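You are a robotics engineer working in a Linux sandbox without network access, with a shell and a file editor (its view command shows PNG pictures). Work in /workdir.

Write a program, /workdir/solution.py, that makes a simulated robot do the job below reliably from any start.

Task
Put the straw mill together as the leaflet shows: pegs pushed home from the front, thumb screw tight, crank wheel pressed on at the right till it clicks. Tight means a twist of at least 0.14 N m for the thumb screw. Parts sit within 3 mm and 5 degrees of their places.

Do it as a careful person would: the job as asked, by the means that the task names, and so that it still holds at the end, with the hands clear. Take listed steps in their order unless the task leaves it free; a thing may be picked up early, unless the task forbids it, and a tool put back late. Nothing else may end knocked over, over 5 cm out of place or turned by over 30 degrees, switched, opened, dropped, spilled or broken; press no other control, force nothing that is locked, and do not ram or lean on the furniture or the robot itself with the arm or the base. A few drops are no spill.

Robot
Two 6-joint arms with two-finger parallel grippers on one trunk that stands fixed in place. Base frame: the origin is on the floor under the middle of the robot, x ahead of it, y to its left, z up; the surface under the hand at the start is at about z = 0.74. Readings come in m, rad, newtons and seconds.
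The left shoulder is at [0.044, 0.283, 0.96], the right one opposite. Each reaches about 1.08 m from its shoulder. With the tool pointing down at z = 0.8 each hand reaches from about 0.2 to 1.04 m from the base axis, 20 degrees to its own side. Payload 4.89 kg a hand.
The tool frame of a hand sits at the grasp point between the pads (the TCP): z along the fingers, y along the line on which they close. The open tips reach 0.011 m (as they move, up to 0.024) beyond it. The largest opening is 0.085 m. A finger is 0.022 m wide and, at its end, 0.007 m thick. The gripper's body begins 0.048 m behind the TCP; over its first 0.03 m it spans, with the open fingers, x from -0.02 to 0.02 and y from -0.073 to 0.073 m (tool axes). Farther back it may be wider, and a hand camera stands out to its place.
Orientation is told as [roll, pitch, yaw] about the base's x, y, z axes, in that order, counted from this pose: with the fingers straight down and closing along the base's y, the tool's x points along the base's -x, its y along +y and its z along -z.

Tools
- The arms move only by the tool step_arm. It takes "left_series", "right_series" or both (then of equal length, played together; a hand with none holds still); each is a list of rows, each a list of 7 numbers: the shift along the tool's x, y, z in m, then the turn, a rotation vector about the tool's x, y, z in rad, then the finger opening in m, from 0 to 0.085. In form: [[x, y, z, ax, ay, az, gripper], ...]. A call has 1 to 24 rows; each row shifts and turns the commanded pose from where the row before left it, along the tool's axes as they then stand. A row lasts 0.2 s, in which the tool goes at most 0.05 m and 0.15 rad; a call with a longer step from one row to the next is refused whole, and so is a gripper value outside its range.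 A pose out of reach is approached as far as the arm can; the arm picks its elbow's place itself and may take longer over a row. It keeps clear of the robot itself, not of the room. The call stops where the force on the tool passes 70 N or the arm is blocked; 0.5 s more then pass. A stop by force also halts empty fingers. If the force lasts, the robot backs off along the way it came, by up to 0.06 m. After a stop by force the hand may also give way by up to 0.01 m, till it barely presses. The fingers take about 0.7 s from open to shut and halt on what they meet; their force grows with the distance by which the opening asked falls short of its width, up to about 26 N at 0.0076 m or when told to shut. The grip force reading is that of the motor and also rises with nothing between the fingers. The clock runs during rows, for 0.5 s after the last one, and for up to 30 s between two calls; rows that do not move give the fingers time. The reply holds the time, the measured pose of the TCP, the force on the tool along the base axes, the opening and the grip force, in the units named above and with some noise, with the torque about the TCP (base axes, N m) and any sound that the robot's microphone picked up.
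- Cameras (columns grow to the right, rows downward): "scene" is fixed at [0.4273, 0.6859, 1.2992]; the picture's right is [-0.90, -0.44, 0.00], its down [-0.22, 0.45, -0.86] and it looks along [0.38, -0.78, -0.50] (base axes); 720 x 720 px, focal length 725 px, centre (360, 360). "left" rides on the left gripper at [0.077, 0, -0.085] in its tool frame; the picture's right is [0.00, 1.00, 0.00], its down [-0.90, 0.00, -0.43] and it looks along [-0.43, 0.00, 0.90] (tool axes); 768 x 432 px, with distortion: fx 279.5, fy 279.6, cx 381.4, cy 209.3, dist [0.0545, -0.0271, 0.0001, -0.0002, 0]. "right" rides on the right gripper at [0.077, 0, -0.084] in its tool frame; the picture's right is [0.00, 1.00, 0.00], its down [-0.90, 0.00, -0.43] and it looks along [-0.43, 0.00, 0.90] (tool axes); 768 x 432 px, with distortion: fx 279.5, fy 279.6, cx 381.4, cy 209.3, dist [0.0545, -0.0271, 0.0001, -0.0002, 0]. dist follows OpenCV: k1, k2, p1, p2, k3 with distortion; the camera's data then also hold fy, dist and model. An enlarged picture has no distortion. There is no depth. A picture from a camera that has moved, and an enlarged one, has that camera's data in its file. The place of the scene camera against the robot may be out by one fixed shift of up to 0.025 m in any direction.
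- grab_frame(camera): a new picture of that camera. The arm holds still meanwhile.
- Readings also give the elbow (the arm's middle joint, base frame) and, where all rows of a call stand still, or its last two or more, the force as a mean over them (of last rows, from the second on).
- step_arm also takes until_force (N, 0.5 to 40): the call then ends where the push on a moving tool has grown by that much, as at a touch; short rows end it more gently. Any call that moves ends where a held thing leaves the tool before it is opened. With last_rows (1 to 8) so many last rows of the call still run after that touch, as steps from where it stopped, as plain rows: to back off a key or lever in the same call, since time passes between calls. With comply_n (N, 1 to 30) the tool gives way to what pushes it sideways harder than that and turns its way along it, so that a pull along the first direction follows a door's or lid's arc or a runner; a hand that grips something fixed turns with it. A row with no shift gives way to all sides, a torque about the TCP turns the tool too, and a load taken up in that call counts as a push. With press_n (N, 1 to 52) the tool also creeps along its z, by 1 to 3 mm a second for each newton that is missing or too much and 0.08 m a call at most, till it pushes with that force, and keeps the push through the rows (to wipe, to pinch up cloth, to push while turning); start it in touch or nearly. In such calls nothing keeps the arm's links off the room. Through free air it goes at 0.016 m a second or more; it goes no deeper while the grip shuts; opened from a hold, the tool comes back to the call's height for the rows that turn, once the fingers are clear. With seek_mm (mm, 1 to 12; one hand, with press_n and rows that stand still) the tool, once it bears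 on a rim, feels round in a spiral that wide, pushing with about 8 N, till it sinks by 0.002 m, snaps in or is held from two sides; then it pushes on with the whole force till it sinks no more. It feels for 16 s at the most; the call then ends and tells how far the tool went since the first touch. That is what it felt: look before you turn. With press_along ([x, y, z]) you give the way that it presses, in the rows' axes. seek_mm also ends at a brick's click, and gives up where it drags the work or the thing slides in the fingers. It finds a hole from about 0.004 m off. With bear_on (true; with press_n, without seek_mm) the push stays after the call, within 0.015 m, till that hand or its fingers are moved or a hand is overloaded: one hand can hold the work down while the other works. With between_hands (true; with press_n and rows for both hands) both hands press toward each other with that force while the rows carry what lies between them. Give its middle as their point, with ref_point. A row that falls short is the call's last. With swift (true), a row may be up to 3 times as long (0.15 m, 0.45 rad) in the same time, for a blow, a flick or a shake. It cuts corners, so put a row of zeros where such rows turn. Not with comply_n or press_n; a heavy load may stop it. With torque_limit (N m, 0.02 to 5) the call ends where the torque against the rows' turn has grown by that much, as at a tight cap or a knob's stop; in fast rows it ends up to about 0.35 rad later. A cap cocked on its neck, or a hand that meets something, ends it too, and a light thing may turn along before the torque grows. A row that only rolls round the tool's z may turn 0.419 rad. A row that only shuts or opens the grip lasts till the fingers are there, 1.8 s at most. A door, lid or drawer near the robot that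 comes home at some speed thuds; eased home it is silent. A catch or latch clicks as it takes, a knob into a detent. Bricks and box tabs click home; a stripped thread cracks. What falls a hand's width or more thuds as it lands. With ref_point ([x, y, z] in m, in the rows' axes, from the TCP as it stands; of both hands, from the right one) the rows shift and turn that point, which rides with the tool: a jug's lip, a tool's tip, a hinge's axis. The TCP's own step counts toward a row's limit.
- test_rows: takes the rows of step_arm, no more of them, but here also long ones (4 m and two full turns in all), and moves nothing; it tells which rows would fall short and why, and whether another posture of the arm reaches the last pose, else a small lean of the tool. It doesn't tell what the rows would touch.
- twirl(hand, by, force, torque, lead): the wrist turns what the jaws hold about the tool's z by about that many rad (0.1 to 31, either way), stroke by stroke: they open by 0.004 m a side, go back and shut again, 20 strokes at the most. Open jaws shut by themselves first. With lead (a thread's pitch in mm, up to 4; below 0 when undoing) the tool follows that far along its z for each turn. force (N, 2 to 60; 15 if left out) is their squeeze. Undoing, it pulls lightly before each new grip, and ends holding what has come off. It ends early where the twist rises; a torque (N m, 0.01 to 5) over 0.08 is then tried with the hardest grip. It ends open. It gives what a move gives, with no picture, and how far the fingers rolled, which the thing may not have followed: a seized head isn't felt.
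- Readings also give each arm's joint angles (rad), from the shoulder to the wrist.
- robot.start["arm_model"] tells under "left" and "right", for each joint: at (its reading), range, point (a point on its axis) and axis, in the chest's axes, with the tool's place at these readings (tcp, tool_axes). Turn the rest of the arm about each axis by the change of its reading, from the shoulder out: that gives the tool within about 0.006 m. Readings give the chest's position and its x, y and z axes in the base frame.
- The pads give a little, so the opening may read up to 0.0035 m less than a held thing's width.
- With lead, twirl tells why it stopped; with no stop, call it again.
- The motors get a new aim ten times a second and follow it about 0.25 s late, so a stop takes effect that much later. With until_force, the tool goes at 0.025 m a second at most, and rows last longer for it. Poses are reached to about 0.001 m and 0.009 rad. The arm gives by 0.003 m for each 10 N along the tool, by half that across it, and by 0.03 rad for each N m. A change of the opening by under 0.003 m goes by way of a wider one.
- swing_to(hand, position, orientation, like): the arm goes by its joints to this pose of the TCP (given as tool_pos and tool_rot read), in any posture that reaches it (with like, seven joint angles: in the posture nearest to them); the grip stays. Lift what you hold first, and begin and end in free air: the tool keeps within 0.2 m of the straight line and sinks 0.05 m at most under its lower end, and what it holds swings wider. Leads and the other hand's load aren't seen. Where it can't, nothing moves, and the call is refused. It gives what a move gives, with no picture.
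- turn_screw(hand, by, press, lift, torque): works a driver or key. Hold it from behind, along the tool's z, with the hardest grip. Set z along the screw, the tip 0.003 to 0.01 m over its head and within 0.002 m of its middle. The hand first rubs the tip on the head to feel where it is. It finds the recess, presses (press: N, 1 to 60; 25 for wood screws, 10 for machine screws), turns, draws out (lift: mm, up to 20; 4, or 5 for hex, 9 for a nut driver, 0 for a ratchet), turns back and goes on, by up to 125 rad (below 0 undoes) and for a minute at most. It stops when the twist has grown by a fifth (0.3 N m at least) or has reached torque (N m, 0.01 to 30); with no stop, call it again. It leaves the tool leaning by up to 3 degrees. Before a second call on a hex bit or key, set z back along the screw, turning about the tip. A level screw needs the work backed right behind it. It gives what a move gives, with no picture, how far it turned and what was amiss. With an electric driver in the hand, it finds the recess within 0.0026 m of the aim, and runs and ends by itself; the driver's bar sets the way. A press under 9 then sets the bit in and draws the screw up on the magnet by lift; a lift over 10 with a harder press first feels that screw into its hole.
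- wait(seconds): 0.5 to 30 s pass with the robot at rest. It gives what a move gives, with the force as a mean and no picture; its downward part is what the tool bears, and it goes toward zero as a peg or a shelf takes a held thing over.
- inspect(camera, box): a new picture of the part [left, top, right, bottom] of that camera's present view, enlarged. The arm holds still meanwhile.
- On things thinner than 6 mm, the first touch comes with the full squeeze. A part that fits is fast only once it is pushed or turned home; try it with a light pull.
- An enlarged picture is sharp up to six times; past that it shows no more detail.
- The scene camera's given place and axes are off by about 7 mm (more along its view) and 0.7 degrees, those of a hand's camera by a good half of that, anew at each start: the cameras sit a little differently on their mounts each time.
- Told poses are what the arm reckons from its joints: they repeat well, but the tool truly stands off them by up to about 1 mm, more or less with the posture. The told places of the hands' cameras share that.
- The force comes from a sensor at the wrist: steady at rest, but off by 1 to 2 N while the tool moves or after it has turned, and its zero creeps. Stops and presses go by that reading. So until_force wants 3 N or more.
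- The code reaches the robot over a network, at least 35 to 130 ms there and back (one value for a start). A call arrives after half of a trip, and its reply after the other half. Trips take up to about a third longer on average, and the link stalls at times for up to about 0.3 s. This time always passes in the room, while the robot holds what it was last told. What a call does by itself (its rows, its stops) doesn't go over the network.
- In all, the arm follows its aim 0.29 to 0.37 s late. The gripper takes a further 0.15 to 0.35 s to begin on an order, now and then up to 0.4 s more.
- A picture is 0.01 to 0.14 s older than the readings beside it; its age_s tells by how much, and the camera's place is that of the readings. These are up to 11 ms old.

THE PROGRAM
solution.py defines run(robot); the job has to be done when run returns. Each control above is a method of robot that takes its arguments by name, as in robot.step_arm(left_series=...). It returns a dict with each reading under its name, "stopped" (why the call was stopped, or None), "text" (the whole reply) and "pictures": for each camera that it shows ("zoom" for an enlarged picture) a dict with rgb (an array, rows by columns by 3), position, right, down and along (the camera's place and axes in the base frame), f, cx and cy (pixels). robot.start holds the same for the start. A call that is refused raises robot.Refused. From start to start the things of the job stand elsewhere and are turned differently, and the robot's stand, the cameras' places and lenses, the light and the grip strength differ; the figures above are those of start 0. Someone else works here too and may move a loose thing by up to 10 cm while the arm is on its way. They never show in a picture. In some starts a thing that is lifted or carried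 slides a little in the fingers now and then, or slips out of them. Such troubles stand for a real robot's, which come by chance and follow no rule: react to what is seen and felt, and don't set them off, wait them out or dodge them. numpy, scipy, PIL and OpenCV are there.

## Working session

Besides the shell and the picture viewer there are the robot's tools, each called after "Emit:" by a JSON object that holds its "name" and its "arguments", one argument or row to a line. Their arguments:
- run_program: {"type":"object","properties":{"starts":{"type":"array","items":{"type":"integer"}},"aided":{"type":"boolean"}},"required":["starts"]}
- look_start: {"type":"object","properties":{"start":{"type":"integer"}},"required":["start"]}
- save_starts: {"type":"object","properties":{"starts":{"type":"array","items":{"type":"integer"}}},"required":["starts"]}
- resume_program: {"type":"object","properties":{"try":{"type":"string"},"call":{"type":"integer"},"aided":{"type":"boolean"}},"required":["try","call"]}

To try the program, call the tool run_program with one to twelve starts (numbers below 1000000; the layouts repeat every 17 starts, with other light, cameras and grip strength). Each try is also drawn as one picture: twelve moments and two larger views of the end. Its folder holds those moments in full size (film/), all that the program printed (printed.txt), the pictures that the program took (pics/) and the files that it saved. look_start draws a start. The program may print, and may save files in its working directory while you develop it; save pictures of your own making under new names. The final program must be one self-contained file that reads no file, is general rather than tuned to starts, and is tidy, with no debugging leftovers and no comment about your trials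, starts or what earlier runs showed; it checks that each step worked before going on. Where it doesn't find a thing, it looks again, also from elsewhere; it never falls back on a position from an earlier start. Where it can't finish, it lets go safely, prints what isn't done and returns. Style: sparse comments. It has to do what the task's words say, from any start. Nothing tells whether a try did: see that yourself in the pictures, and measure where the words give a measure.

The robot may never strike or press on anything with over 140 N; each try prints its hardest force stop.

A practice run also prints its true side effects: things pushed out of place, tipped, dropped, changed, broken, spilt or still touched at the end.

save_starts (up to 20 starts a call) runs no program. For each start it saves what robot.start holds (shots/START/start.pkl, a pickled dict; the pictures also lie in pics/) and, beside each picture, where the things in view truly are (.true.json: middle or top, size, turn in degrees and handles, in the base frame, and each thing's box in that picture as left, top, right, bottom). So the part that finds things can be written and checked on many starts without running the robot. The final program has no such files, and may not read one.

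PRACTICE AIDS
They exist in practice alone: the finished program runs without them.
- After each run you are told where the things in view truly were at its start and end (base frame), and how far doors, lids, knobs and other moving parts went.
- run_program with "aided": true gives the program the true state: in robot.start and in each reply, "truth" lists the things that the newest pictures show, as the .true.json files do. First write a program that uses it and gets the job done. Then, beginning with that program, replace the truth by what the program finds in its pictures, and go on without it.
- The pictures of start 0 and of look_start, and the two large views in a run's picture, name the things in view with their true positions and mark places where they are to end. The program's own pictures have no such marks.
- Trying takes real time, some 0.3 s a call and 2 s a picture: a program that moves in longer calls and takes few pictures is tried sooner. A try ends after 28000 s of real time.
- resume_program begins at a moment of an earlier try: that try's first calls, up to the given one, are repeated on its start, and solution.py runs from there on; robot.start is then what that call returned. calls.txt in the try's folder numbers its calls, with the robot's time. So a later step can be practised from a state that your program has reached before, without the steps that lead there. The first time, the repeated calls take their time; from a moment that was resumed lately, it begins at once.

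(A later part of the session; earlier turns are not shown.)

```bash
cd /workdir; cat src/c_fit.py src/d_find.py
```

```text
# ---------------------------------------------------------------- fitting models to pictures

class Slack:
    """A small unknown shift and turn, with the spread that each component is expected to have."""

    def __init__(self, shift, angle):
        self.sigma = np.r_[np.broadcast_to(shift, 3), np.broadcast_to(angle, 3)] + 1e-7
        self.x = np.zeros(6)

    @property
    def T(self):
        return pose(self.x[:3], rot(self.x[3:]))


class Body:
    """A shape at a pose, which a fit may change about a pivot."""

    def __init__(self, kind, T, shape=None):
        self.kind, self.shape = kind, shape or SHAPES[kind]
        self.loosen(T, 0, 0)

    def loosen(self, T, shift, angle, pivot=None):
        self.pivot = pose(apply(T, self.shape.middle)) if pivot is None else pivot
        self.rest, self.slack = inv(self.pivot) @ T, Slack(shift, angle)
        return self

    @property
    def T(self):
        return self.pivot @ self.slack.T @ self.rest

    @property
    def middle(self):
        return apply(self.T, self.shape.middle)


class View:
    """An undistorted picture with its camera, and the parts of the robot that screen it."""

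    def __init__(self, picture, mount, screens=()):
        self.rgb = cv2.GaussianBlur(picture['rgb'].astype(np.float32), (0, 0), 0.8)
        self.f, self.centre = picture['f'], np.array([picture['cx'], picture['cy']]) - 0.5
        self.size = np.array(self.rgb.shape[1::-1])
        self.told = camera_pose(picture)
        self.mount, self.slack = mount, Slack(0.4 * MM, 0.0012)
        self.screens = list(screens)

    @property
    def T(self):
        return self.told @ self.mount.T @ self.slack.T

    def project(self, P):
        C = apply(inv(self.T), P)
        return self.f * C[..., :2] / np.maximum(C[..., 2:], 1e-3) + self.centre

    def holds(self, uv, margin=2):
        return ((uv > margin) & (uv < self.size - 1 - margin)).all(-1)

    def hidden(self, P, bodies, grow=0.5 * MM):
        eye, mask = self.T[:3, 3], np.zeros(len(P), bool)
        rays = unit(P - eye)
        for b in list(bodies) + self.screens:
            T = b.T
            near = norm(np.cross(rays, apply(T, b.shape.middle) - eye)) < b.shape.radius + grow
            if near.any():
                mask[near] |= b.shape.cast(apply(inv(T), eye), (P[near] - eye) @ T[:3, :3], grow).min(0) < 1
        return mask


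def camera_pose(picture):
    U, _, V = np.linalg.svd(np.array([picture['right'], picture['down'], picture['along']]).T)
    return pose(picture['position'], U @ V)


def sample(image, uv):
    uv = uv.astype(np.float32)
    return cv2.remap(image, uv[..., 0], uv[..., 1], cv2.INTER_LINEAR, borderMode=cv2.BORDER_REPLICATE)


class Trace:
    """The visible edges of a body in a view, and the picture's edges within a reach (in metres) of them."""
    PEAKS = 4

    def __init__(self, view, body, others, reach):
        self.view, self.body = view, body
        T = body.T
        P, D, weight = body.shape.outline(apply(inv(T), view.T[:3, 3]))
        W = apply(T, P)
        uv = view.project(W)
        along = (view.project(W + D @ T[:3, :3].T * 1e-4) - uv) / 1e-4
        scale = view.f / np.maximum(apply(inv(view.T), W)[:, 2], 1e-3)
        keep = view.holds(uv, 5) & (norm(along) > 0.25 * scale)
        keep[keep] = ~view.hidden(W[keep], [o for o in others if o is not body])
        self.P, self.uv, self.weight, self.scale = P[keep], uv[keep], weight[keep], scale[keep]
        if not keep.any():
            return
        along = unit(along[keep])
        self.normal = along[:, ::-1] * [1, -1]
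        n = int(np.clip(reach * np.median(self.scale), 4, 60)) + 2
        steps = np.arange(-n, n + 1.0)
        line = self.uv[:, None] + steps[None, :, None] * self.normal[:, None]
        colour = sum(sample(view.rgb, line + k * along[:, None]) for k in (-1.5, 0, 1.5)) / 3
        slope = (colour[:, 2:] - colour[:, :-2]) / 2
        level = cv2.blur(colour, (7, 1), borderType=cv2.BORDER_REPLICATE)[:, 1:-1] + 8
        bright = (slope * unit(level)).sum(-1)
        g = np.sqrt(bright ** 2 + 6 * np.maximum((slope ** 2).sum(-1) - bright ** 2, 0))
        a, b, c = g[:, :-2], g[:, 1:-1], g[:, 2:]
        strength = np.where((b > a) & (b >= c), b / (norm(level[:, 1:-1]) + 30), 0)
        place = steps[2:-2] + 0.5 * (a - c) / np.minimum(a - 2 * b + c, -1e-6)
        best = np.argsort(-strength, axis=1)[:, :self.PEAKS]
        self.found = np.take_along_axis(place, best, 1)
        self.strength = np.clip((np.take_along_axis(strength, best, 1) - 0.018) / 0.07, 0, 1.5)

    def best_shift(self, reach):
        """The shift, of up to so many pixels, that lays the outline on the strongest edges."""
        rgb, uv, normal = self.view.rgb, self.uv[::3], self.normal[::3]
        slopes = [g / (norm(rgb)[..., None] + 40) for g in np.gradient(rgb, axis=(1, 0))]
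        shifts = np.array(list(itertools.product(range(-reach, reach + 1), repeat=2)))
        across = sum(sample(g, uv + shifts[:, None]) * n[:, None] for g, n in zip(slopes, normal.T))
        return shifts[np.minimum(norm(across), 0.12).mean(1).argmax()]

    def match(self, blur):
        """Each sample's offset in pixels to its likeliest edge, the belief in it, and the sample's place."""
        W = apply(self.body.T, self.P)
        gap = self.found - ((self.view.project(W) - self.uv) * self.normal).sum(1)[:, None]
        width = np.maximum(blur * self.scale, 1.0)[:, None]
        belief = self.strength * np.exp(-0.5 * (gap / width) ** 2)
        best = belief.argmax(1)[:, None]
        return np.take_along_axis(gap, best, 1)[:, 0], np.minimum(belief.max(1), 1), W

    def equations(self, blur):
        gap, belief, W = self.match(blur)
        camera = self.view.T
        C = apply(inv(camera), W)
        g = np.c_[self.normal, -(self.normal * C[:, :2]).sum(1) / C[:, 2]] * (self.view.f / C[:, 2:])
        by_camera = -np.c_[g, np.cross(C, g)]
        pivot = self.body.pivot
        g = g @ camera[:3, :3].T @ pivot[:3, :3]
        by_body = np.c_[g, np.cross(apply(inv(pivot), W) - self.body.slack.x[:3], g)]
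        noise = np.hypot(1.0, max(blur, 0.4 * MM) * self.scale)
        terms = [(self.view.mount, by_camera), (self.view.slack, by_camera), (self.body.slack, by_body)]
        return terms, gap, belief * self.weight / noise ** 2


def trace_all(views, bodies, others, reach):
    everything = list(bodies) + [o for o in others if o not in bodies]
    traces = [Trace(v, b, everything, reach) for v in views for b in bodies]
    return [t for t in traces if len(t.P)]


def fit(views, bodies, slacks, others=(), blurs=(2.0, 1.0, 0.5, 0.25)):
    """Adjusts the given slacks until the bodies' edges lie on those of the pictures; blurs are in mm."""
    index = {id(s): 6 * i for i, s in enumerate(slacks)}
    prior = np.concatenate([s.sigma for s in slacks]) ** -2.0
    for blur in np.array(blurs) * MM:
        traces = trace_all(views, bodies, others, 3 * blur)
        for _ in range(6):
            H, b = np.diag(prior), -prior * np.concatenate([s.x for s in slacks])
            for t in traces:
                terms, gap, weight = t.equations(blur)
                terms = [(index[id(s)], J) for s, J in terms if id(s) in index]
                if terms:
                    k = np.concatenate([np.arange(i, i + 6) for i, _ in terms])
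                    J = np.hstack([J for _, J in terms])
                    H[np.ix_(k, k)] += J.T @ (J * weight[:, None])
                    b[k] += J.T @ (gap * weight)
            for s, step in zip(slacks, np.linalg.solve(H, b).reshape(-1, 6)):
                s.x = s.x + step


def support(views, body, others=(), blur=0.4):
    """The share of the body's visible edges that the pictures bear out, and the number of samples."""
    traces = trace_all(views, [body], others, 3 * blur * MM)
    if not traces:
        return 0.0, 0
    belief = np.concatenate([t.match(blur * MM)[1] for t in traces])
    weight = np.concatenate([t.weight for t in traces])
    return float(np.minimum(2 * belief, 1) @ weight / weight.sum()), len(weight)


# ---------------------------------------------------------------- finding things

COLOURS = ('green', 'red', 'dark', 'wood', 'pale', 'brass', 'white', 'steel')


def ramp(v, a, b):
    return np.clip((v - a) / (b - a), 0, 1)


def band(v, a, b, c, d):
    return np.minimum(ramp(v, a, b), ramp(v, d, c))


def colour_maps(rgb):
    """How well each pixel goes with each of COLOURS; the green table top sets white balance and brightness."""
    r, g, b = np.moveaxis(rgb, -1, 0)
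    table = (g > 1.08 * r) & (g > 1.03 * b) & (g > 45)
    ref = np.median(rgb[table], 0) if table.mean() > 0.03 else np.array([100, 130, 104])
    tint = np.clip(np.sqrt(1.03 * ref[0] / ref[2]), 0.9, 1.1)
    hsv = cv2.cvtColor((rgb * [1 / tint, 1, tint] / ref[1]).astype(np.float32), cv2.COLOR_RGB2HSV)
    h, s, v = np.moveaxis(hsv, -1, 0)
    h = (h + 60) % 360 - 60
    tinted = ramp(s, 0.08, 0.16) * ramp(v, 0.1, 0.2)
    green = band(h, 75, 95, 165, 185) * ramp(s, 0.06, 0.12) * ramp(v, 0.15, 0.3)
    return np.dstack([
        green,
        band(h, -30, -20, 13, 19) * ramp(s, 0.2, 0.35) * tinted,
        band(h, 0, 10, 34, 50) * ramp(v, 1.4, 1.05) * tinted,
        band(h, 20, 27, 44, 54) * ramp(v, 0.5, 0.95) * ramp(s, 0.9, 0.7) * tinted,
        band(h, 34, 41, 58, 68) * ramp(v, 0.8, 1.15) * ramp(s, 0.75, 0.55) * tinted,
        band(h, 36, 43, 68, 80) * ramp(s, 0.4, 0.65) * tinted,
        ramp(s, 0.22, 0.14) * ramp(v, 0.95, 1.2) * (1 - green),
        (1 - green) * ramp(s, 0.5, 0.25)]).astype(np.float32)


class Chart:
    """What several views say about the colour at each place of level planes above the table."""

    def __init__(self, views, lo, hi, cell, screens=()):
        self.views, self.cell, self.levels = views, cell, {}
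        ticks = [np.arange(a, b, cell) for a, b in zip(lo[:2], hi[:2])]
        self.grid = np.stack(np.meshgrid(*ticks, [TABLE], indexing='ij'), -1)[:, :, 0]
        self.maps = []
        for v in views:
            uv = np.stack(np.meshgrid(*(np.arange(1.5, n, 4) for n in v.size)), -1)
            rays = np.dstack([(uv - v.centre) / v.f, np.ones(uv.shape[:2])])
            clear = ~v.hidden(apply(v.T, 2 * rays.reshape(-1, 3)), screens, 2 * MM).reshape(uv.shape[:2])
            clear = cv2.resize(clear.astype(np.float32), tuple(map(int, v.size)))[..., None]
            self.maps.append(np.dstack([colour_maps(v.rgb) * clear, clear]))

    def level(self, height):
        """The mean of each colour over the views, and whether any view sees the table through the place."""
        key = int(round(height / (5 * MM)))
        if key not in self.levels:
            total, bare = 0, 0
            for v, maps in zip(self.views, self.maps):
                uv = v.project(self.grid + key * 5 * MM * Z)
                seen = sample(maps, uv) * v.holds(uv)[..., None]
                total, bare = total + seen, np.maximum(bare, seen[..., 0])
            self.levels[key] = np.moveaxis(total[..., :-1] / np.maximum(total[..., -1:], 1), -1, 0).copy(), bare
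        return self.levels[key]

    def bare(self, points):
        cells = np.round((points - self.grid[0, 0])[:, :2] / self.cell).astype(int)
        return self.level(5 * MM)[1][tuple(np.clip(cells, 0, np.array(self.grid.shape[:2]) - 1).T)]

    def score(self, shape, T):
        """For each place: how well the shape's top, and a margin round it, go with the colours there."""
        n = int((shape.radius + norm(shape.middle)) / self.cell) + 5
        ticks = np.arange(-n, n + 1) * self.cell
        starts = np.stack(np.meshgrid(ticks, ticks, [1.0], indexing='ij'), -1)[:, :, 0]
        hits = shape.cast(apply(inv(T), starts), np.broadcast_to(-T[2, :3], starts.shape))
        inside = np.isfinite(hits.min(0))
        away, nearest = ndimage.distance_transform_edt(~inside, return_indices=True)
        owner, margin = hits.argmin(0)[tuple(nearest)], (away > 1) & (away < 3.5)
        masks = {}
        for k in np.unique(owner):
            height = 5 * MM * round(np.mean(1 - hits[k][inside & (owner == k)]) / (5 * MM))
            key = height, COLOURS.index(shape.solids[k].colour)
            masks[key] = masks.get(key, False) | (owner == k)
        contrast = inside / inside.sum() - 0.5 * margin / margin.sum()
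        bare = np.maximum(self.level(0)[1], self.level(min(masks)[0])[1])
        total = correlate(bare, 0.5 * margin / margin.sum())
        for (height, colour), mask in masks.items():
            colours = self.level(height)[0]
            total += correlate(colours[colour], contrast * mask) - correlate(colours[0], 0.5 * inside * mask / inside.sum())
        return total / 1.5

    def search(self, kind, poses, count):
        """The best places for a shape in any of the given poses, as pairs of score and pose."""
        scores = np.array([self.score(SHAPES[kind], T) for T in poses])
        best, found = scores.max(0), []
        for _ in range(count):
            i, j = np.unravel_index(best.argmax(), best.shape)
            found.append((float(best[i, j]), pose(self.grid[i, j]) @ poses[scores[:, i, j].argmax()]))
            best[norm(self.grid - self.grid[i, j]) < 0.025] = -1
        return found


def correlate(image, kernel):
    return cv2.filter2D(image, -1, kernel.astype(np.float32), borderType=cv2.BORDER_CONSTANT)
```

```bash
cd /workdir; cat src/e_arm.py src/f_paths.py
```

```text
# ---------------------------------------------------------------- the arms

class Setback(Exception):
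    """A step did not go as it should."""


def tip_reach(width):
    """How far the finger tips stand beyond the TCP at this opening."""
    return np.sqrt(0.0571 ** 2 - (width / 2 - 0.0052) ** 2) - 0.0328


def gripper(width):
    return gripper_shape(int(round(width / MM)))


@functools.lru_cache(None)
def gripper_shape(width):
    w, t, bow = width / 2, tip_reach(width * MM) / MM, 61.5 + 0.135 * width
    boxes = [((-11, 11), (w, w + 7), (t - 38, t)),
             ((-8, 8), (w + 7, w + 13.5), (t - 42, t - 6)),
             ((-13.5, 13.5), (w, w + 20), (t - 58, t - 38)),
             ((-9, 9), (w + 20, w + 31), (t - 58, t - 43)),
             ((-9, 9), (w + 20, (w + 31 + bow) / 2), (t - 75, t - 52)),
             ((-9, 9), (40, bow), (-95, t - 70)),
             ((-17.5, 17.5), (min(w, 14), w + 8), (-60, t - 58)),
             ((-17.5, 17.5), (-35, 35), (-72, -49)),
             ((-19.5, 19.5), (-42.5, 42.5), (-103, -72))]
    solids = [b for xs, ys, zs in boxes for b in mirrored(xs, ys, zs, 'black')]
    fittings = [((-54, -30), 18, (-122, -84)), ((37, 52), 7, (-128, -112)), ((52, 65), 7, (-122, -105)),
                ((64, 76), 22, (-116, -89)), ((76, 99), 22, (-116, -83))]
    solids += [Box(xs, (-y, y), zs, 'black') for xs, y, zs in fittings]
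    return Shape(solids + [Round(Z, (-195, -103), 38, 'black'), Round(Z, (-103, -70), (38, 20), 'black')], pitch=8.0)


def segment_distance(P, a, b):
    k = np.clip((P - a) @ (b - a) / ((b - a) @ (b - a)), 0, 1)
    return norm(P - a - k[:, None] * (b - a))


class Hand:
    """One arm: its kinematics (the left arm mirrors the right), its readings and its moves."""
    LINK = 0.047

    def __init__(self, rig, side):
        self.rig, self.side = rig, side
        self.mirror = np.array([1.0, 1.0 if side == 'right' else -1.0, 1.0])
        model = rig.state['arm_model'][side]
        p, axes = np.array(model['point']), np.array(model['axis'])
        self.shoulder = p[0] + rig.state['chest position']
        self.upper, self.fore = norm(np.cross(p[3] - p[0], axes[1])), norm(np.cross(p[4] - p[3], axes[1]))
        self.offset, self.wrist = abs((p[5] - p[0]) @ axes[1]), abs((p[6] - p[5]) @ axes[5])
        self.length = abs((model['tcp'] - p[5]) @ axes[6])
        self.limits = np.delete(model['range'], 2, 0) + [0.08, -0.08]
        self.limits[2, 0], self.limits[4] = 0.2, (0.45, np.pi - 0.45)
        self.camera = inv(self.T) @ camera_pose(rig.state['pictures'][side])
        self.home = pose(self.shoulder + self.mirror * [0.44, 0.0, 0.12], DOWN)
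        self.aim, self.opening, self.load, self.grip = self.T, OPEN, None, None

    def read(self, name):
        return np.array(self.rig.state[f'{self.side}_{name}'], float)

    @property
    def T(self):
        return pose(self.read('tool_pos'), Rotation.from_euler('xyz', self.read('tool_rot')).as_matrix() @ DOWN)

    @property
    def q(self):
        return np.delete(self.read('joint angles'), 2)

    @property
    def width(self):
        return float(self.read('width'))

    @property
    def force(self):
        return self.read('ft_force')

    def ik(self, T, strict=True):
        """Joint angles for any array of poses; NaN where a pose is out of reach."""
        x, y, z = (T[..., :3, k] * self.mirror * self.mirror[k] for k in range(3))
        W = (T[..., :3, 3] - self.shoulder) * self.mirror - self.length * z
        with np.errstate(invalid='ignore'):
            pan = np.arctan2(W[..., 1], W[..., 0]) - np.arcsin(self.offset / norm(W[..., :2]))
            out = np.stack([np.cos(pan), np.sin(pan), 0 * pan], -1)
            side = np.cross(Z, out)
            link = unit(np.cross(z, side))
            V = W - self.wrist * link
            u, v = (V * out).sum(-1), V[..., 2]
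            elbow = np.arccos((u * u + v * v - self.upper ** 2 - self.fore ** 2) / (2 * self.upper * self.fore))
            lift = np.arctan2(u, v) - np.arctan2(self.fore * np.sin(elbow), self.upper + self.fore * np.cos(elbow))
            pitch = np.arctan2(-link[..., 2], (link * out).sum(-1))
            q = np.stack([pan, lift, elbow, lift + elbow - pitch, np.arccos((z * side).sum(-1)),
                          np.arctan2((y * link).sum(-1), -(x * link).sum(-1))], -1)
            good = ((q > self.limits[:, 0]) & (q < self.limits[:, 1])).all(-1) & (pitch > -1.6) & (pitch < 1.1)
        return np.where(good[..., None], q, np.nan) if strict else q

    def chain(self, q):
        """The tool's pose and the arm's links, as pairs of end points."""
        out = np.array([np.cos(q[0]), np.sin(q[0]), 0])
        side = np.array([-out[1], out[0], 0])
        pitch = q[1] + q[2] - q[3]
        link, down = out * np.cos(pitch) - Z * np.sin(pitch), -out * np.sin(pitch) - Z * np.cos(pitch)
        z, b = side * np.cos(q[4]) + down * np.sin(q[4]), side * np.sin(q[4]) - down * np.cos(q[4])
        x, y = b * np.sin(q[5]) - link * np.cos(q[5]), b * np.cos(q[5]) + link * np.sin(q[5])
        elbow = self.upper * (out * np.sin(q[1]) + Z * np.cos(q[1]))
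        w1 = elbow + self.fore * (out * np.sin(q[1] + q[2]) + Z * np.cos(q[1] + q[2]))
        w2 = w1 + self.offset * side
        w3 = w2 + self.wrist * link
        links = [(elbow, w1), (w1 - 0.02 * side, w2), (w2 - 0.025 * link, w3), (w3 - 0.025 * z, w3 + 0.04 * z)]
        R = np.array([x, y, z]).T * np.outer(self.mirror, self.mirror)
        return pose(self.shoulder + (w3 + self.length * z) * self.mirror, R), self.shoulder + np.array(links) * self.mirror

    def bodies(self):
        """The gripper and the links where they stand now."""
        found = [Body('gripper', self.T, gripper(self.width))]
        for a, b in self.chain(self.q)[1]:
            R = Rotation.align_vectors([b - a], [Z])[0].as_matrix()
            tube = Round(Z, (-40, norm(b - a) / MM + 40), 45, 'black')
            found.append(Body('link', pose(a, R), Shape([tube], pitch=15.0)))
        return found

    def play(self, poses, **options):
        """Runs through the poses, a row for each. Tells whether it got to the end unstopped."""
        for batch in np.array_split(np.array(poses), -(-len(poses) // 24)):
            rows, aims = [], [self.aim]
            for T in batch:
                step = inv(aims[-1]) @ T
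                row = np.round([*step[:3, 3], *rotvec(step), self.opening], 4)
                rows.append(row.tolist())
                aims.append(aims[-1] @ pose(row[:3], rot(row[3:6])))
            self.aim = aims[-1]
            if self.rig.call('step_arm', **{f'{self.side}_series': rows}, **options)['stopped']:
                here = self.T
                passed = [T for A, B in zip(aims, aims[1:]) for T in straight(A, B, 0.3 * MM, 0.005)]
                self.aim = min(passed, key=lambda T: np.dot(offset(T, here), (1, 0.1)))
                self.resync(0.0)
                return False
        return True

    def resync(self, share=1.0):
        """Rows count from the commanded pose, which is never told: draws its estimate toward the measured pose."""
        T, A = self.T, self.aim
        if not within(T, A, 2.5 * MM, 0.03):
            share = 1.0
        self.aim = pose(A[:3, 3] + share * (T - A)[:3, 3], A[:3, :3] @ rot(share * rotvec(inv(A) @ T)))

    def line(self, T, step=0.015, **options):
        still = [] if 'until_force' in options else [T]
        return self.play(straight(self.aim, T, step) + still, **options)

    def shift(self, by, step=0.01, **options):
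        return self.line(pose(by) @ self.aim, step, **options)

    def set_opening(self, width):
        self.opening = float(np.clip(width, 0, OPEN))
        self.play([self.aim] * 3)


def straight(A, B, step, angle=0.1):
    d, w = B[:3, 3] - A[:3, 3], rotvec(inv(A) @ B)
    n = int(max(norm(d) / step, norm(w) / angle)) + 1
    return [pose(A[:3, 3] + d * k / n, A[:3, :3] @ rot(w * k / n)) for k in range(1, n + 1)]


class Rig:
    """The robot with its latest readings, and its cameras with the errors of their mounts."""

    def __init__(self, robot):
        self.robot, self.state = robot, dict(robot.start)
        self.lenses = dict(robot.start['pictures'])
        self.mounts = {name: Slack(0.015, 0.015) if name == 'scene' else Slack(0.006, 0.01) for name in self.lenses}
        self.hands = [Hand(self, 'right'), Hand(self, 'left')]

    def call(self, name, **arguments):
        try:
            reply = getattr(self.robot, name)(**arguments)
        except self.robot.Refused as refusal:
            raise Setback(f'{name} was refused: {refusal}')
        self.state.update(reply)
        return reply

    def other(self, hand):
        return self.hands[hand is self.hands[0]]

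    def photo(self, camera, box=None):
        rows, columns = self.lenses[camera]['rgb'].shape[:2]
        wide = [0, 0, columns, rows] if camera == 'scene' else [0.13 * columns, 0, 0.87 * columns, 0.74 * rows]
        picture = self.call('inspect', camera=camera, box=[int(v) for v in box or wide])['pictures']['zoom']
        return View(picture, self.mounts[camera], [b for h in self.hands for b in h.bodies()])

    def eye(self, hand):
        if hand is None:
            return camera_pose(self.lenses['scene']) @ self.mounts['scene'].T
        return hand.T @ hand.camera @ self.mounts[hand.side].T

    def shoot(self, hand, points, border=0.01):
        """An enlarged picture of the points by a hand's camera or, with no hand, by the scene camera."""
        camera = hand.side if hand else 'scene'
        lens = self.lenses[camera]
        size = np.array(lens['rgb'].shape[1::-1])
        C = apply(inv(self.eye(hand)), points)
        scale = lens['f'] / np.maximum(C[:, 2:], 0.02)
        lo = np.clip(((C[:, :2] - border) * scale).min(0) + [lens['cx'], lens['cy']], 0, size)
        hi = np.clip(((C[:, :2] + border) * scale).max(0) + [lens['cx'], lens['cy']], 0, size)
        half = size * max(((hi - lo) / size).max(), 1 / 6) / 2
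        middle = np.clip((lo + hi) / 2, half, size - half)
        return self.photo(camera, [*(middle - half), *(middle + half)])



# ---------------------------------------------------------------- moving clear of things

class Obstacles:
    """Points on all that an arm has to keep clear of."""

    def __init__(self, bodies, points):
        P = np.vstack([points] + [apply(b.T, b.shape.skin) for b in bodies])
        self.points = P[P[:, 2] > TABLE + 2 * MM]
        self.tall = P[P[:, 2] > TABLE + 0.04][::5]

    def nearest(self, shape, T, far=0.04):
        """The distance of the point nearest to the shape, and that point."""
        P, corners = self.points, apply(T, shape.corners)
        for k, lo, hi in zip(range(3), corners.min(0) - far, corners.max(0) + far):
            P = P[(P[:, k] > lo) & (P[:, k] < hi)]
        gaps = shape.distance(apply(inv(T), P))
        return (gaps.min(), P[gaps.argmin()]) if (gaps < far).any() else (far, None)

    def link_gap(self, hand, q):
        links = hand.chain(q)[1]
        gaps = [segment_distance(self.tall, a, b).min(initial=1.0) for a, b in links]
        return min(*gaps, links[..., 2].min() - TABLE - 0.04) - hand.LINK

    def arm_gap(self, hand, T):
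        """The least distance of the arm and its load from anything; negative where the pose is out of reach."""
        q = hand.ik(T)
        if np.isnan(q[0]):
            return -1.0
        solids = [(gripper(hand.width), T)] + ([(hand.load.shape, T @ inv(hand.grip))] if hand.load else [])
        gaps = [min(self.nearest(s, S)[0], apply(S, s.corners)[:, 2].min() - TABLE) for s, S in solids]
        return min(*gaps, self.link_gap(hand, q))


def raised(hand, T, level):
    """The pose lifted to the level; as far as the arm's reach demands, it leans outward and is drawn in."""
    if level <= T[2, 3]:
        return T
    out, place = unit((T[:3, 3] - hand.shoulder) * [1, 1, 0]), np.r_[T[:2, 3], level]
    poses = np.array([pose(place - out * 0.01 * max(k - 8, 0), rot(np.cross(out, Z) * 0.025 * min(k, 8)) @ T[:3, :3])
                      for k in range(40)])
    return poses[(hand.ik(poses)[:, 2] > 0.3).argmax()]


def sweep(hand, A, B):
    """Poses from A to B that turn as the joints would and, where that is in reach, keep to the straight line."""
    qa, qb = hand.ik(np.array([A, B]), strict=False)
    if np.isnan(qa + qb).any():
        return straight(A, B, 0.02)
    n = int(max(norm(B[:3, 3] - A[:3, 3]) / 0.02, np.abs(qb - qa).max() / 0.1)) + 1
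    shares = np.arange(1, n) / n
    arcs = [hand.chain(qa + (qb - qa) * k)[0] for k in shares]
    line = [pose(A[:3, 3] + (B - A)[:3, 3] * k, T[:3, :3]) for k, T in zip(shares, arcs)]
    smooth = np.abs(np.diff(hand.ik(np.array(line + [B])), axis=0, prepend=[qa])).max() < 0.3
    return (line if smooth else arcs) + [B]


def route(hand, goal, obstacles):
    """The best of the ways at several heights, as rows that slow down near things; None if none is clear."""
    start, best, lowest = hand.aim, None, np.inf
    least = min(0.008, *(obstacles.arm_gap(hand, T) - 1.5 * MM for T in (start, goal)))
    for rise in (0, 0.03, 0.06, 0.1, 0.14, 0.19, 0.25, 0.32):
        cost = 6 * rise
        if cost > lowest:
            break
        level = min(start[2, 3], goal[2, 3]) + rise
        corners = [start, raised(hand, start, level), raised(hand, goal, level), goal]
        poses = [T for A, B in zip(corners, corners[1:]) if not np.allclose(A, B) for T in sweep(hand, A, B)] or [goal]
        gaps = list(itertools.takewhile(lambda gap: gap > least, (obstacles.arm_gap(hand, T) for T in poses)))
        cost += np.sum(np.clip(1 - np.array(gaps) / 0.025, 0, 3) ** 2)
        if len(gaps) == len(poses) and cost < lowest:
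            best, lowest = paced([start] + poses, np.clip(gaps, 0.008, 0.025 if hand.load else 0.04)), cost
    return best


def paced(poses, steps):
    """Rows along the poses with the given step lengths, easing in and out."""
    poses = np.array(poses)
    turns = Rotation.from_matrix(poses[:, :3, :3])
    rows = np.maximum(norm(np.diff(poses[:, :3, 3], axis=0)) / steps, (turns[:-1].inv() * turns[1:]).magnitude() / 0.13)
    clock = np.r_[0, np.cumsum(rows + 1e-6)]
    ticks = np.cumsum(np.convolve(np.ones(int(clock[-1]) + 1), np.ones(3)))
    ticks = np.minimum(ticks / ticks[-1] * clock[-1], clock[-1])
    places = np.array([np.interp(ticks, clock, poses[:, k, 3]) for k in range(3)]).T
    return [pose(p, R) for p, R in zip(places, Slerp(clock, turns)(ticks).as_matrix())]


def vantages(hand, target, distance, heading=0.0, lean=(0, 0)):
    """Tool poses that show the target beside the fingers; the later ones lean outward, for more reach."""
    out = unit((target - hand.shoulder) * [1, 1, 0])
    upright = rot(Z * (np.arctan2(out[1], out[0]) + np.radians(heading))) @ DOWN
    sight = hand.camera[:3, 3] + distance * unit(np.array([-0.27, 0, 1]))
    for more in range(0, 50, 5):
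        R = rot(np.cross(out, Z) * np.radians(lean[0] + more) + out * np.radians(lean[1])) @ upright
        T = pose(target - R @ sight, R)
        if hand.ik(T)[2] > 0.5:
            yield T
```

```bash
cd /workdir; cat src/g_plan.py
```

```text
# ---------------------------------------------------------------- choosing grips

TIGHT, ROOMY = 1.5 * MM, 7 * MM
HOVER, LIFT = 0.06, 0.04
ALL_ROUND = range(-180, 180, 10)
ROLLER_GRIPS = [(turned(X, range(-30, 31, 6)), 40, 0, range(-21, 22, 7), range(-35, 36, 7), (6, 9))]
# The attitudes in which the fingers close along y, the width, the height of the spot gripped,
# its shifts along x, the tool's leans about y, and how far the tips go past the spot.
GRIPS = {
    'pale roller': ROLLER_GRIPS,
    'dark roller': ROLLER_GRIPS,
    'saddle': [([np.eye(4)], 11.6, 20.5, range(-20, 21, 5), ALL_ROUND, (0, 3, 6, 10))],
    'bridge': [([np.eye(4)], 32, 9, range(-30, 31, 6), ALL_ROUND, (-3, -1, 1, 3, 5, 6.5))],
    'peg': [(turned(Z, [90]), 18, 0, (-20, -17, -14, -11), range(-90, 91, 10), (-1, 1, 3, 5, 6.5))],
    'screw': [(turned(Z, range(0, 180, 30)), 31, 38, (0,), range(-50, 51, 5), (3, 6))],
    'guide': [(turned(Z, [90]), 54, 11, range(-20, 21, 5), range(-180, 180, 4), (-2, 1, 4, 6.5, 8.5)),
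              ([np.eye(4)], 60, 8, (-12, 0, 12), ALL_ROUND, (-2, 1, 5))],
    'wheel': [(turned(Z, range(0, 180, 15)), 56, 10, (-3, 0, 3), range(-180, 180, 10), (-2, 0, 2, 4, 7))],
}


class Grips:
    """The ways to hold a part: the tool's poses in the part's frame, the widths, and how poor each hold is."""

    def __init__(self, kind):
        shape, rows = SHAPES[kind], []
        for attitudes, width, height, shifts, leans, depths in GRIPS[kind]:
            tip = tip_reach(width * MM)
            for A in attitudes:
                face = shape.skin[np.abs(apply(inv(A), shape.skin)[:, 1] - width * MM / 2) < 0.4 * MM]
                leaning = [L @ F @ pose(R=DOWN) for L in turned(Y, leans) for F in EITHER_WAY]
                for shift, L, depth in itertools.product(shifts, leaning, depths):
                    T = A @ pose((shift * MM, 0, height * MM)) @ L @ pose(Z * (depth * MM - tip))
                    x, _, z = apply(inv(T), face).T
                    cover = np.sum((np.abs(x) < 0.0105) & (z < tip) & (z > tip - 0.025))
                    rows.append((T, width * MM, cover, (shift - np.mean(shifts)) / 25))
        T, width, cover, lever = map(np.array, zip(*rows))
        keep = cover > 0.2 * cover.max()
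        self.T, self.width, self.inverse = T[keep], width[keep], np.linalg.inv(T[keep])
        self.cost = (3 * (1 - cover / cover.max()) ** 2 + lever ** 2)[keep]
        self.groups = [(w, self.width == w) for w in np.unique(self.width)]

    def cramp(self, point, margin, back=0.0):
        """For each grip, the cost of the hand's nearness to a point in the part's frame."""
        local, gap = self.inverse[:, :3] @ np.r_[point, 1] + back * Z, np.empty(len(self.T))
        for width, k in self.groups:
            gap[k] = gripper(width + margin).distance(local[k])
        return np.where(gap > TIGHT, 3 * ramp(gap, ROOMY, TIGHT) ** 2, np.inf)


grips_of = functools.lru_cache(None)(Grips)


class Place:
    """A pose of a part, with the moves that a hand holding it there has to be free to make."""

    def __init__(self, T, moves, margin, cost, short=None):
        self.T, self.moves, self.margin, self.cost = T, moves, margin, cost
        self.seat, self.short = short is not None, short

    def ways(self, tool):
        return np.array([M @ tool @ pose(-back * Z) for M, back in self.moves])

    def strain(self, hands, grips):
        """For each hand and grip, how awkward it is; infinite where out of reach or too near the table."""
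        tool, cost = self.T @ grips.T, np.full((len(hands), len(grips.T)), np.inf, np.float32)
        lean = np.arccos(np.clip(-tool[:, 2, 2], -1, 1))
        usable = lean < np.radians(75 if self.seat else 61)
        for width, group in grips.groups:
            k, corners = usable & group, gripper(width).corners
            heights = tool[k, 2, :3] @ corners.T + tool[k, 2, 3:] - TABLE
            usable[k] = (heights > np.where(corners[:, 2] > 0, 1.8 * MM, 0.01)).all(1)
        ways = self.ways(tool[usable])
        for hand, row in zip(hands, cost):
            q = hand.ik(ways)
            stretch, roll, fold = q[..., 2].min(0), np.abs(q[..., 5]).max(0), np.abs(q[..., 4] - np.pi / 2).max(0)
            awkward = 3 * ramp(stretch, 0.6, 0.25) ** 2 + ramp(roll, 2.6, 2.9) + 2 * ramp(fold, 0.7, 1.1)
            possible = (stretch > 0.25) & (roll < 2.9) & (np.ptp(q[..., 5], axis=0) < 3)
            row[usable] = np.where(possible, awkward + lean[usable] ** 2 + self.cost, np.inf)
        return cost


def on_table(T, cost=0.0, margin=14 * MM):
    moves = [(pose(up * Z), back) for up, back in ((0, 0), (0.02, 0), (LIFT, 0), (0, 0.025), (0, HOVER))]
    return Place(T, moves, margin, cost)


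def seats(step, mill):
    """The places at which to let go of a part; one that slides down by itself may be let go a little short."""
    R, places = mill[:3, :3], []
    for short in np.array(step.shorts) * MM:
        shifts = np.linspace(-step.way * short, step.entry, int(step.depth / 0.02) + 2)
        moves = [(pose(R @ (d - shifts[0])), 0) for d in (*shifts, step.standoff)]
        if step.kind == 'screw':
            moves += [(mill @ A @ inv(mill), 0) for A in turned(Z, (-30, -60, -90))]
        for G in step.goals:
            knob_up = 0.5 * (1 + G[2, 0]) if step.kind == 'wheel' else 0.0
            places.append(Place(mill @ pose(shifts[0]) @ G, moves, 8 * MM, knob_up + 300 * short, short))
    return places


Leg = collections.namedtuple('Leg', 'hand grip width opening target cost')


class Planner:
    """Finds the hands, grips and stops on the table that bring a part to a seat. Room is checked only as needed."""

    def __init__(self, hands, part, targets, obstacles):
        self.hands, self.part, self.obstacles, self.grips = hands, part, obstacles, grips_of(part.kind)
        self.places = [on_table(part.T), on_table(part.T, 0.7, 7 * MM)] + targets
        self.strain = np.array([p.strain(hands, self.grips) for p in self.places])
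        self.cramp = np.zeros_like(self.strain[:, :1])
        self.hold = self.grips.cost.astype(np.float32)
        self.checked = set()

    def check(self, index, h, k):
        """Checks one hold. The nearest point found counts against all other grips as well."""
        self.checked.add((index, h, k))
        place, grips = self.places[index], self.grips
        ways, shape = place.ways(place.T @ grips.T[k]), gripper(grips.width[k] + place.margin)
        own = self.part.shape.skin
        own = own[gripper(grips.width[k] + 6 * MM).distance(apply(grips.inverse[k], own)).argmin()]
        self.hold[np.isinf(grips.cramp(own, 6 * MM))] = np.inf
        nearest = [self.obstacles.nearest(shape, T, ROOMY) for T in ways]
        (gap, point), (M, back) = min(zip(nearest, place.moves), key=lambda pair: pair[0][0])
        for other, row, strain in zip(self.places, self.cramp, self.strain):
            if gap < ROOMY and other.moves is place.moves and strain.min() < np.inf:
                row[:] = np.maximum(row, grips.cramp(apply(inv(M @ other.T), point), place.margin, back))
        hand = self.hands[h]
        if gap > TIGHT and min(self.obstacles.link_gap(hand, q) for q in hand.ik(ways)) < 0.012:
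            self.strain[index, h, norm(grips.T[:, :3, 2] - grips.T[k, :3, 2]) < 0.01] = np.inf

    def cheapest(self, legs):
        """The cost of the best way, and its holds (place, hand, grip) in order, as far as is known by now."""
        cost, is_seat = self.strain + self.cramp, np.array([p.seat for p in self.places])
        reached, stages, ends = np.where(np.arange(len(cost)) < 2, 0, np.inf).astype(np.float32), [], []
        for _ in range(legs):
            live = np.isfinite(reached)
            carried = (reached[live, None, None] + cost[live]).min(0, initial=np.inf) + self.hold
            stages.append((reached, carried))
            placed = (carried + cost).min((1, 2))
            ends.append(np.where(is_seat, placed, np.inf))
            reached = np.where(is_seat, np.inf, placed)
        last, place = np.unravel_index(np.argmin(ends), (legs, len(cost)))
        total, holds = ends[last][place], []
        for reached, carried in stages[last::-1]:
            h, k = np.unravel_index((carried + cost[place]).argmin(), carried.shape)
            source = (reached + cost[:, h, k]).argmin()
            holds, place = [(source, h, k), (place, h, k)] + holds, source
        return total, holds

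    def first_leg(self, legs):
        for _ in range(1500):
            total, holds = self.cheapest(legs)
            if total == np.inf:
                break
            if self.checked.issuperset(holds):
                (source, h, k), (target, _, _) = holds[:2]
                width = self.grips.width[k]
                return Leg(self.hands[h], self.grips.T[k], width, width + self.places[source].margin,
                           self.places[target], total)
            for hold in set(holds) - self.checked:
                self.check(*hold)
        return None
```

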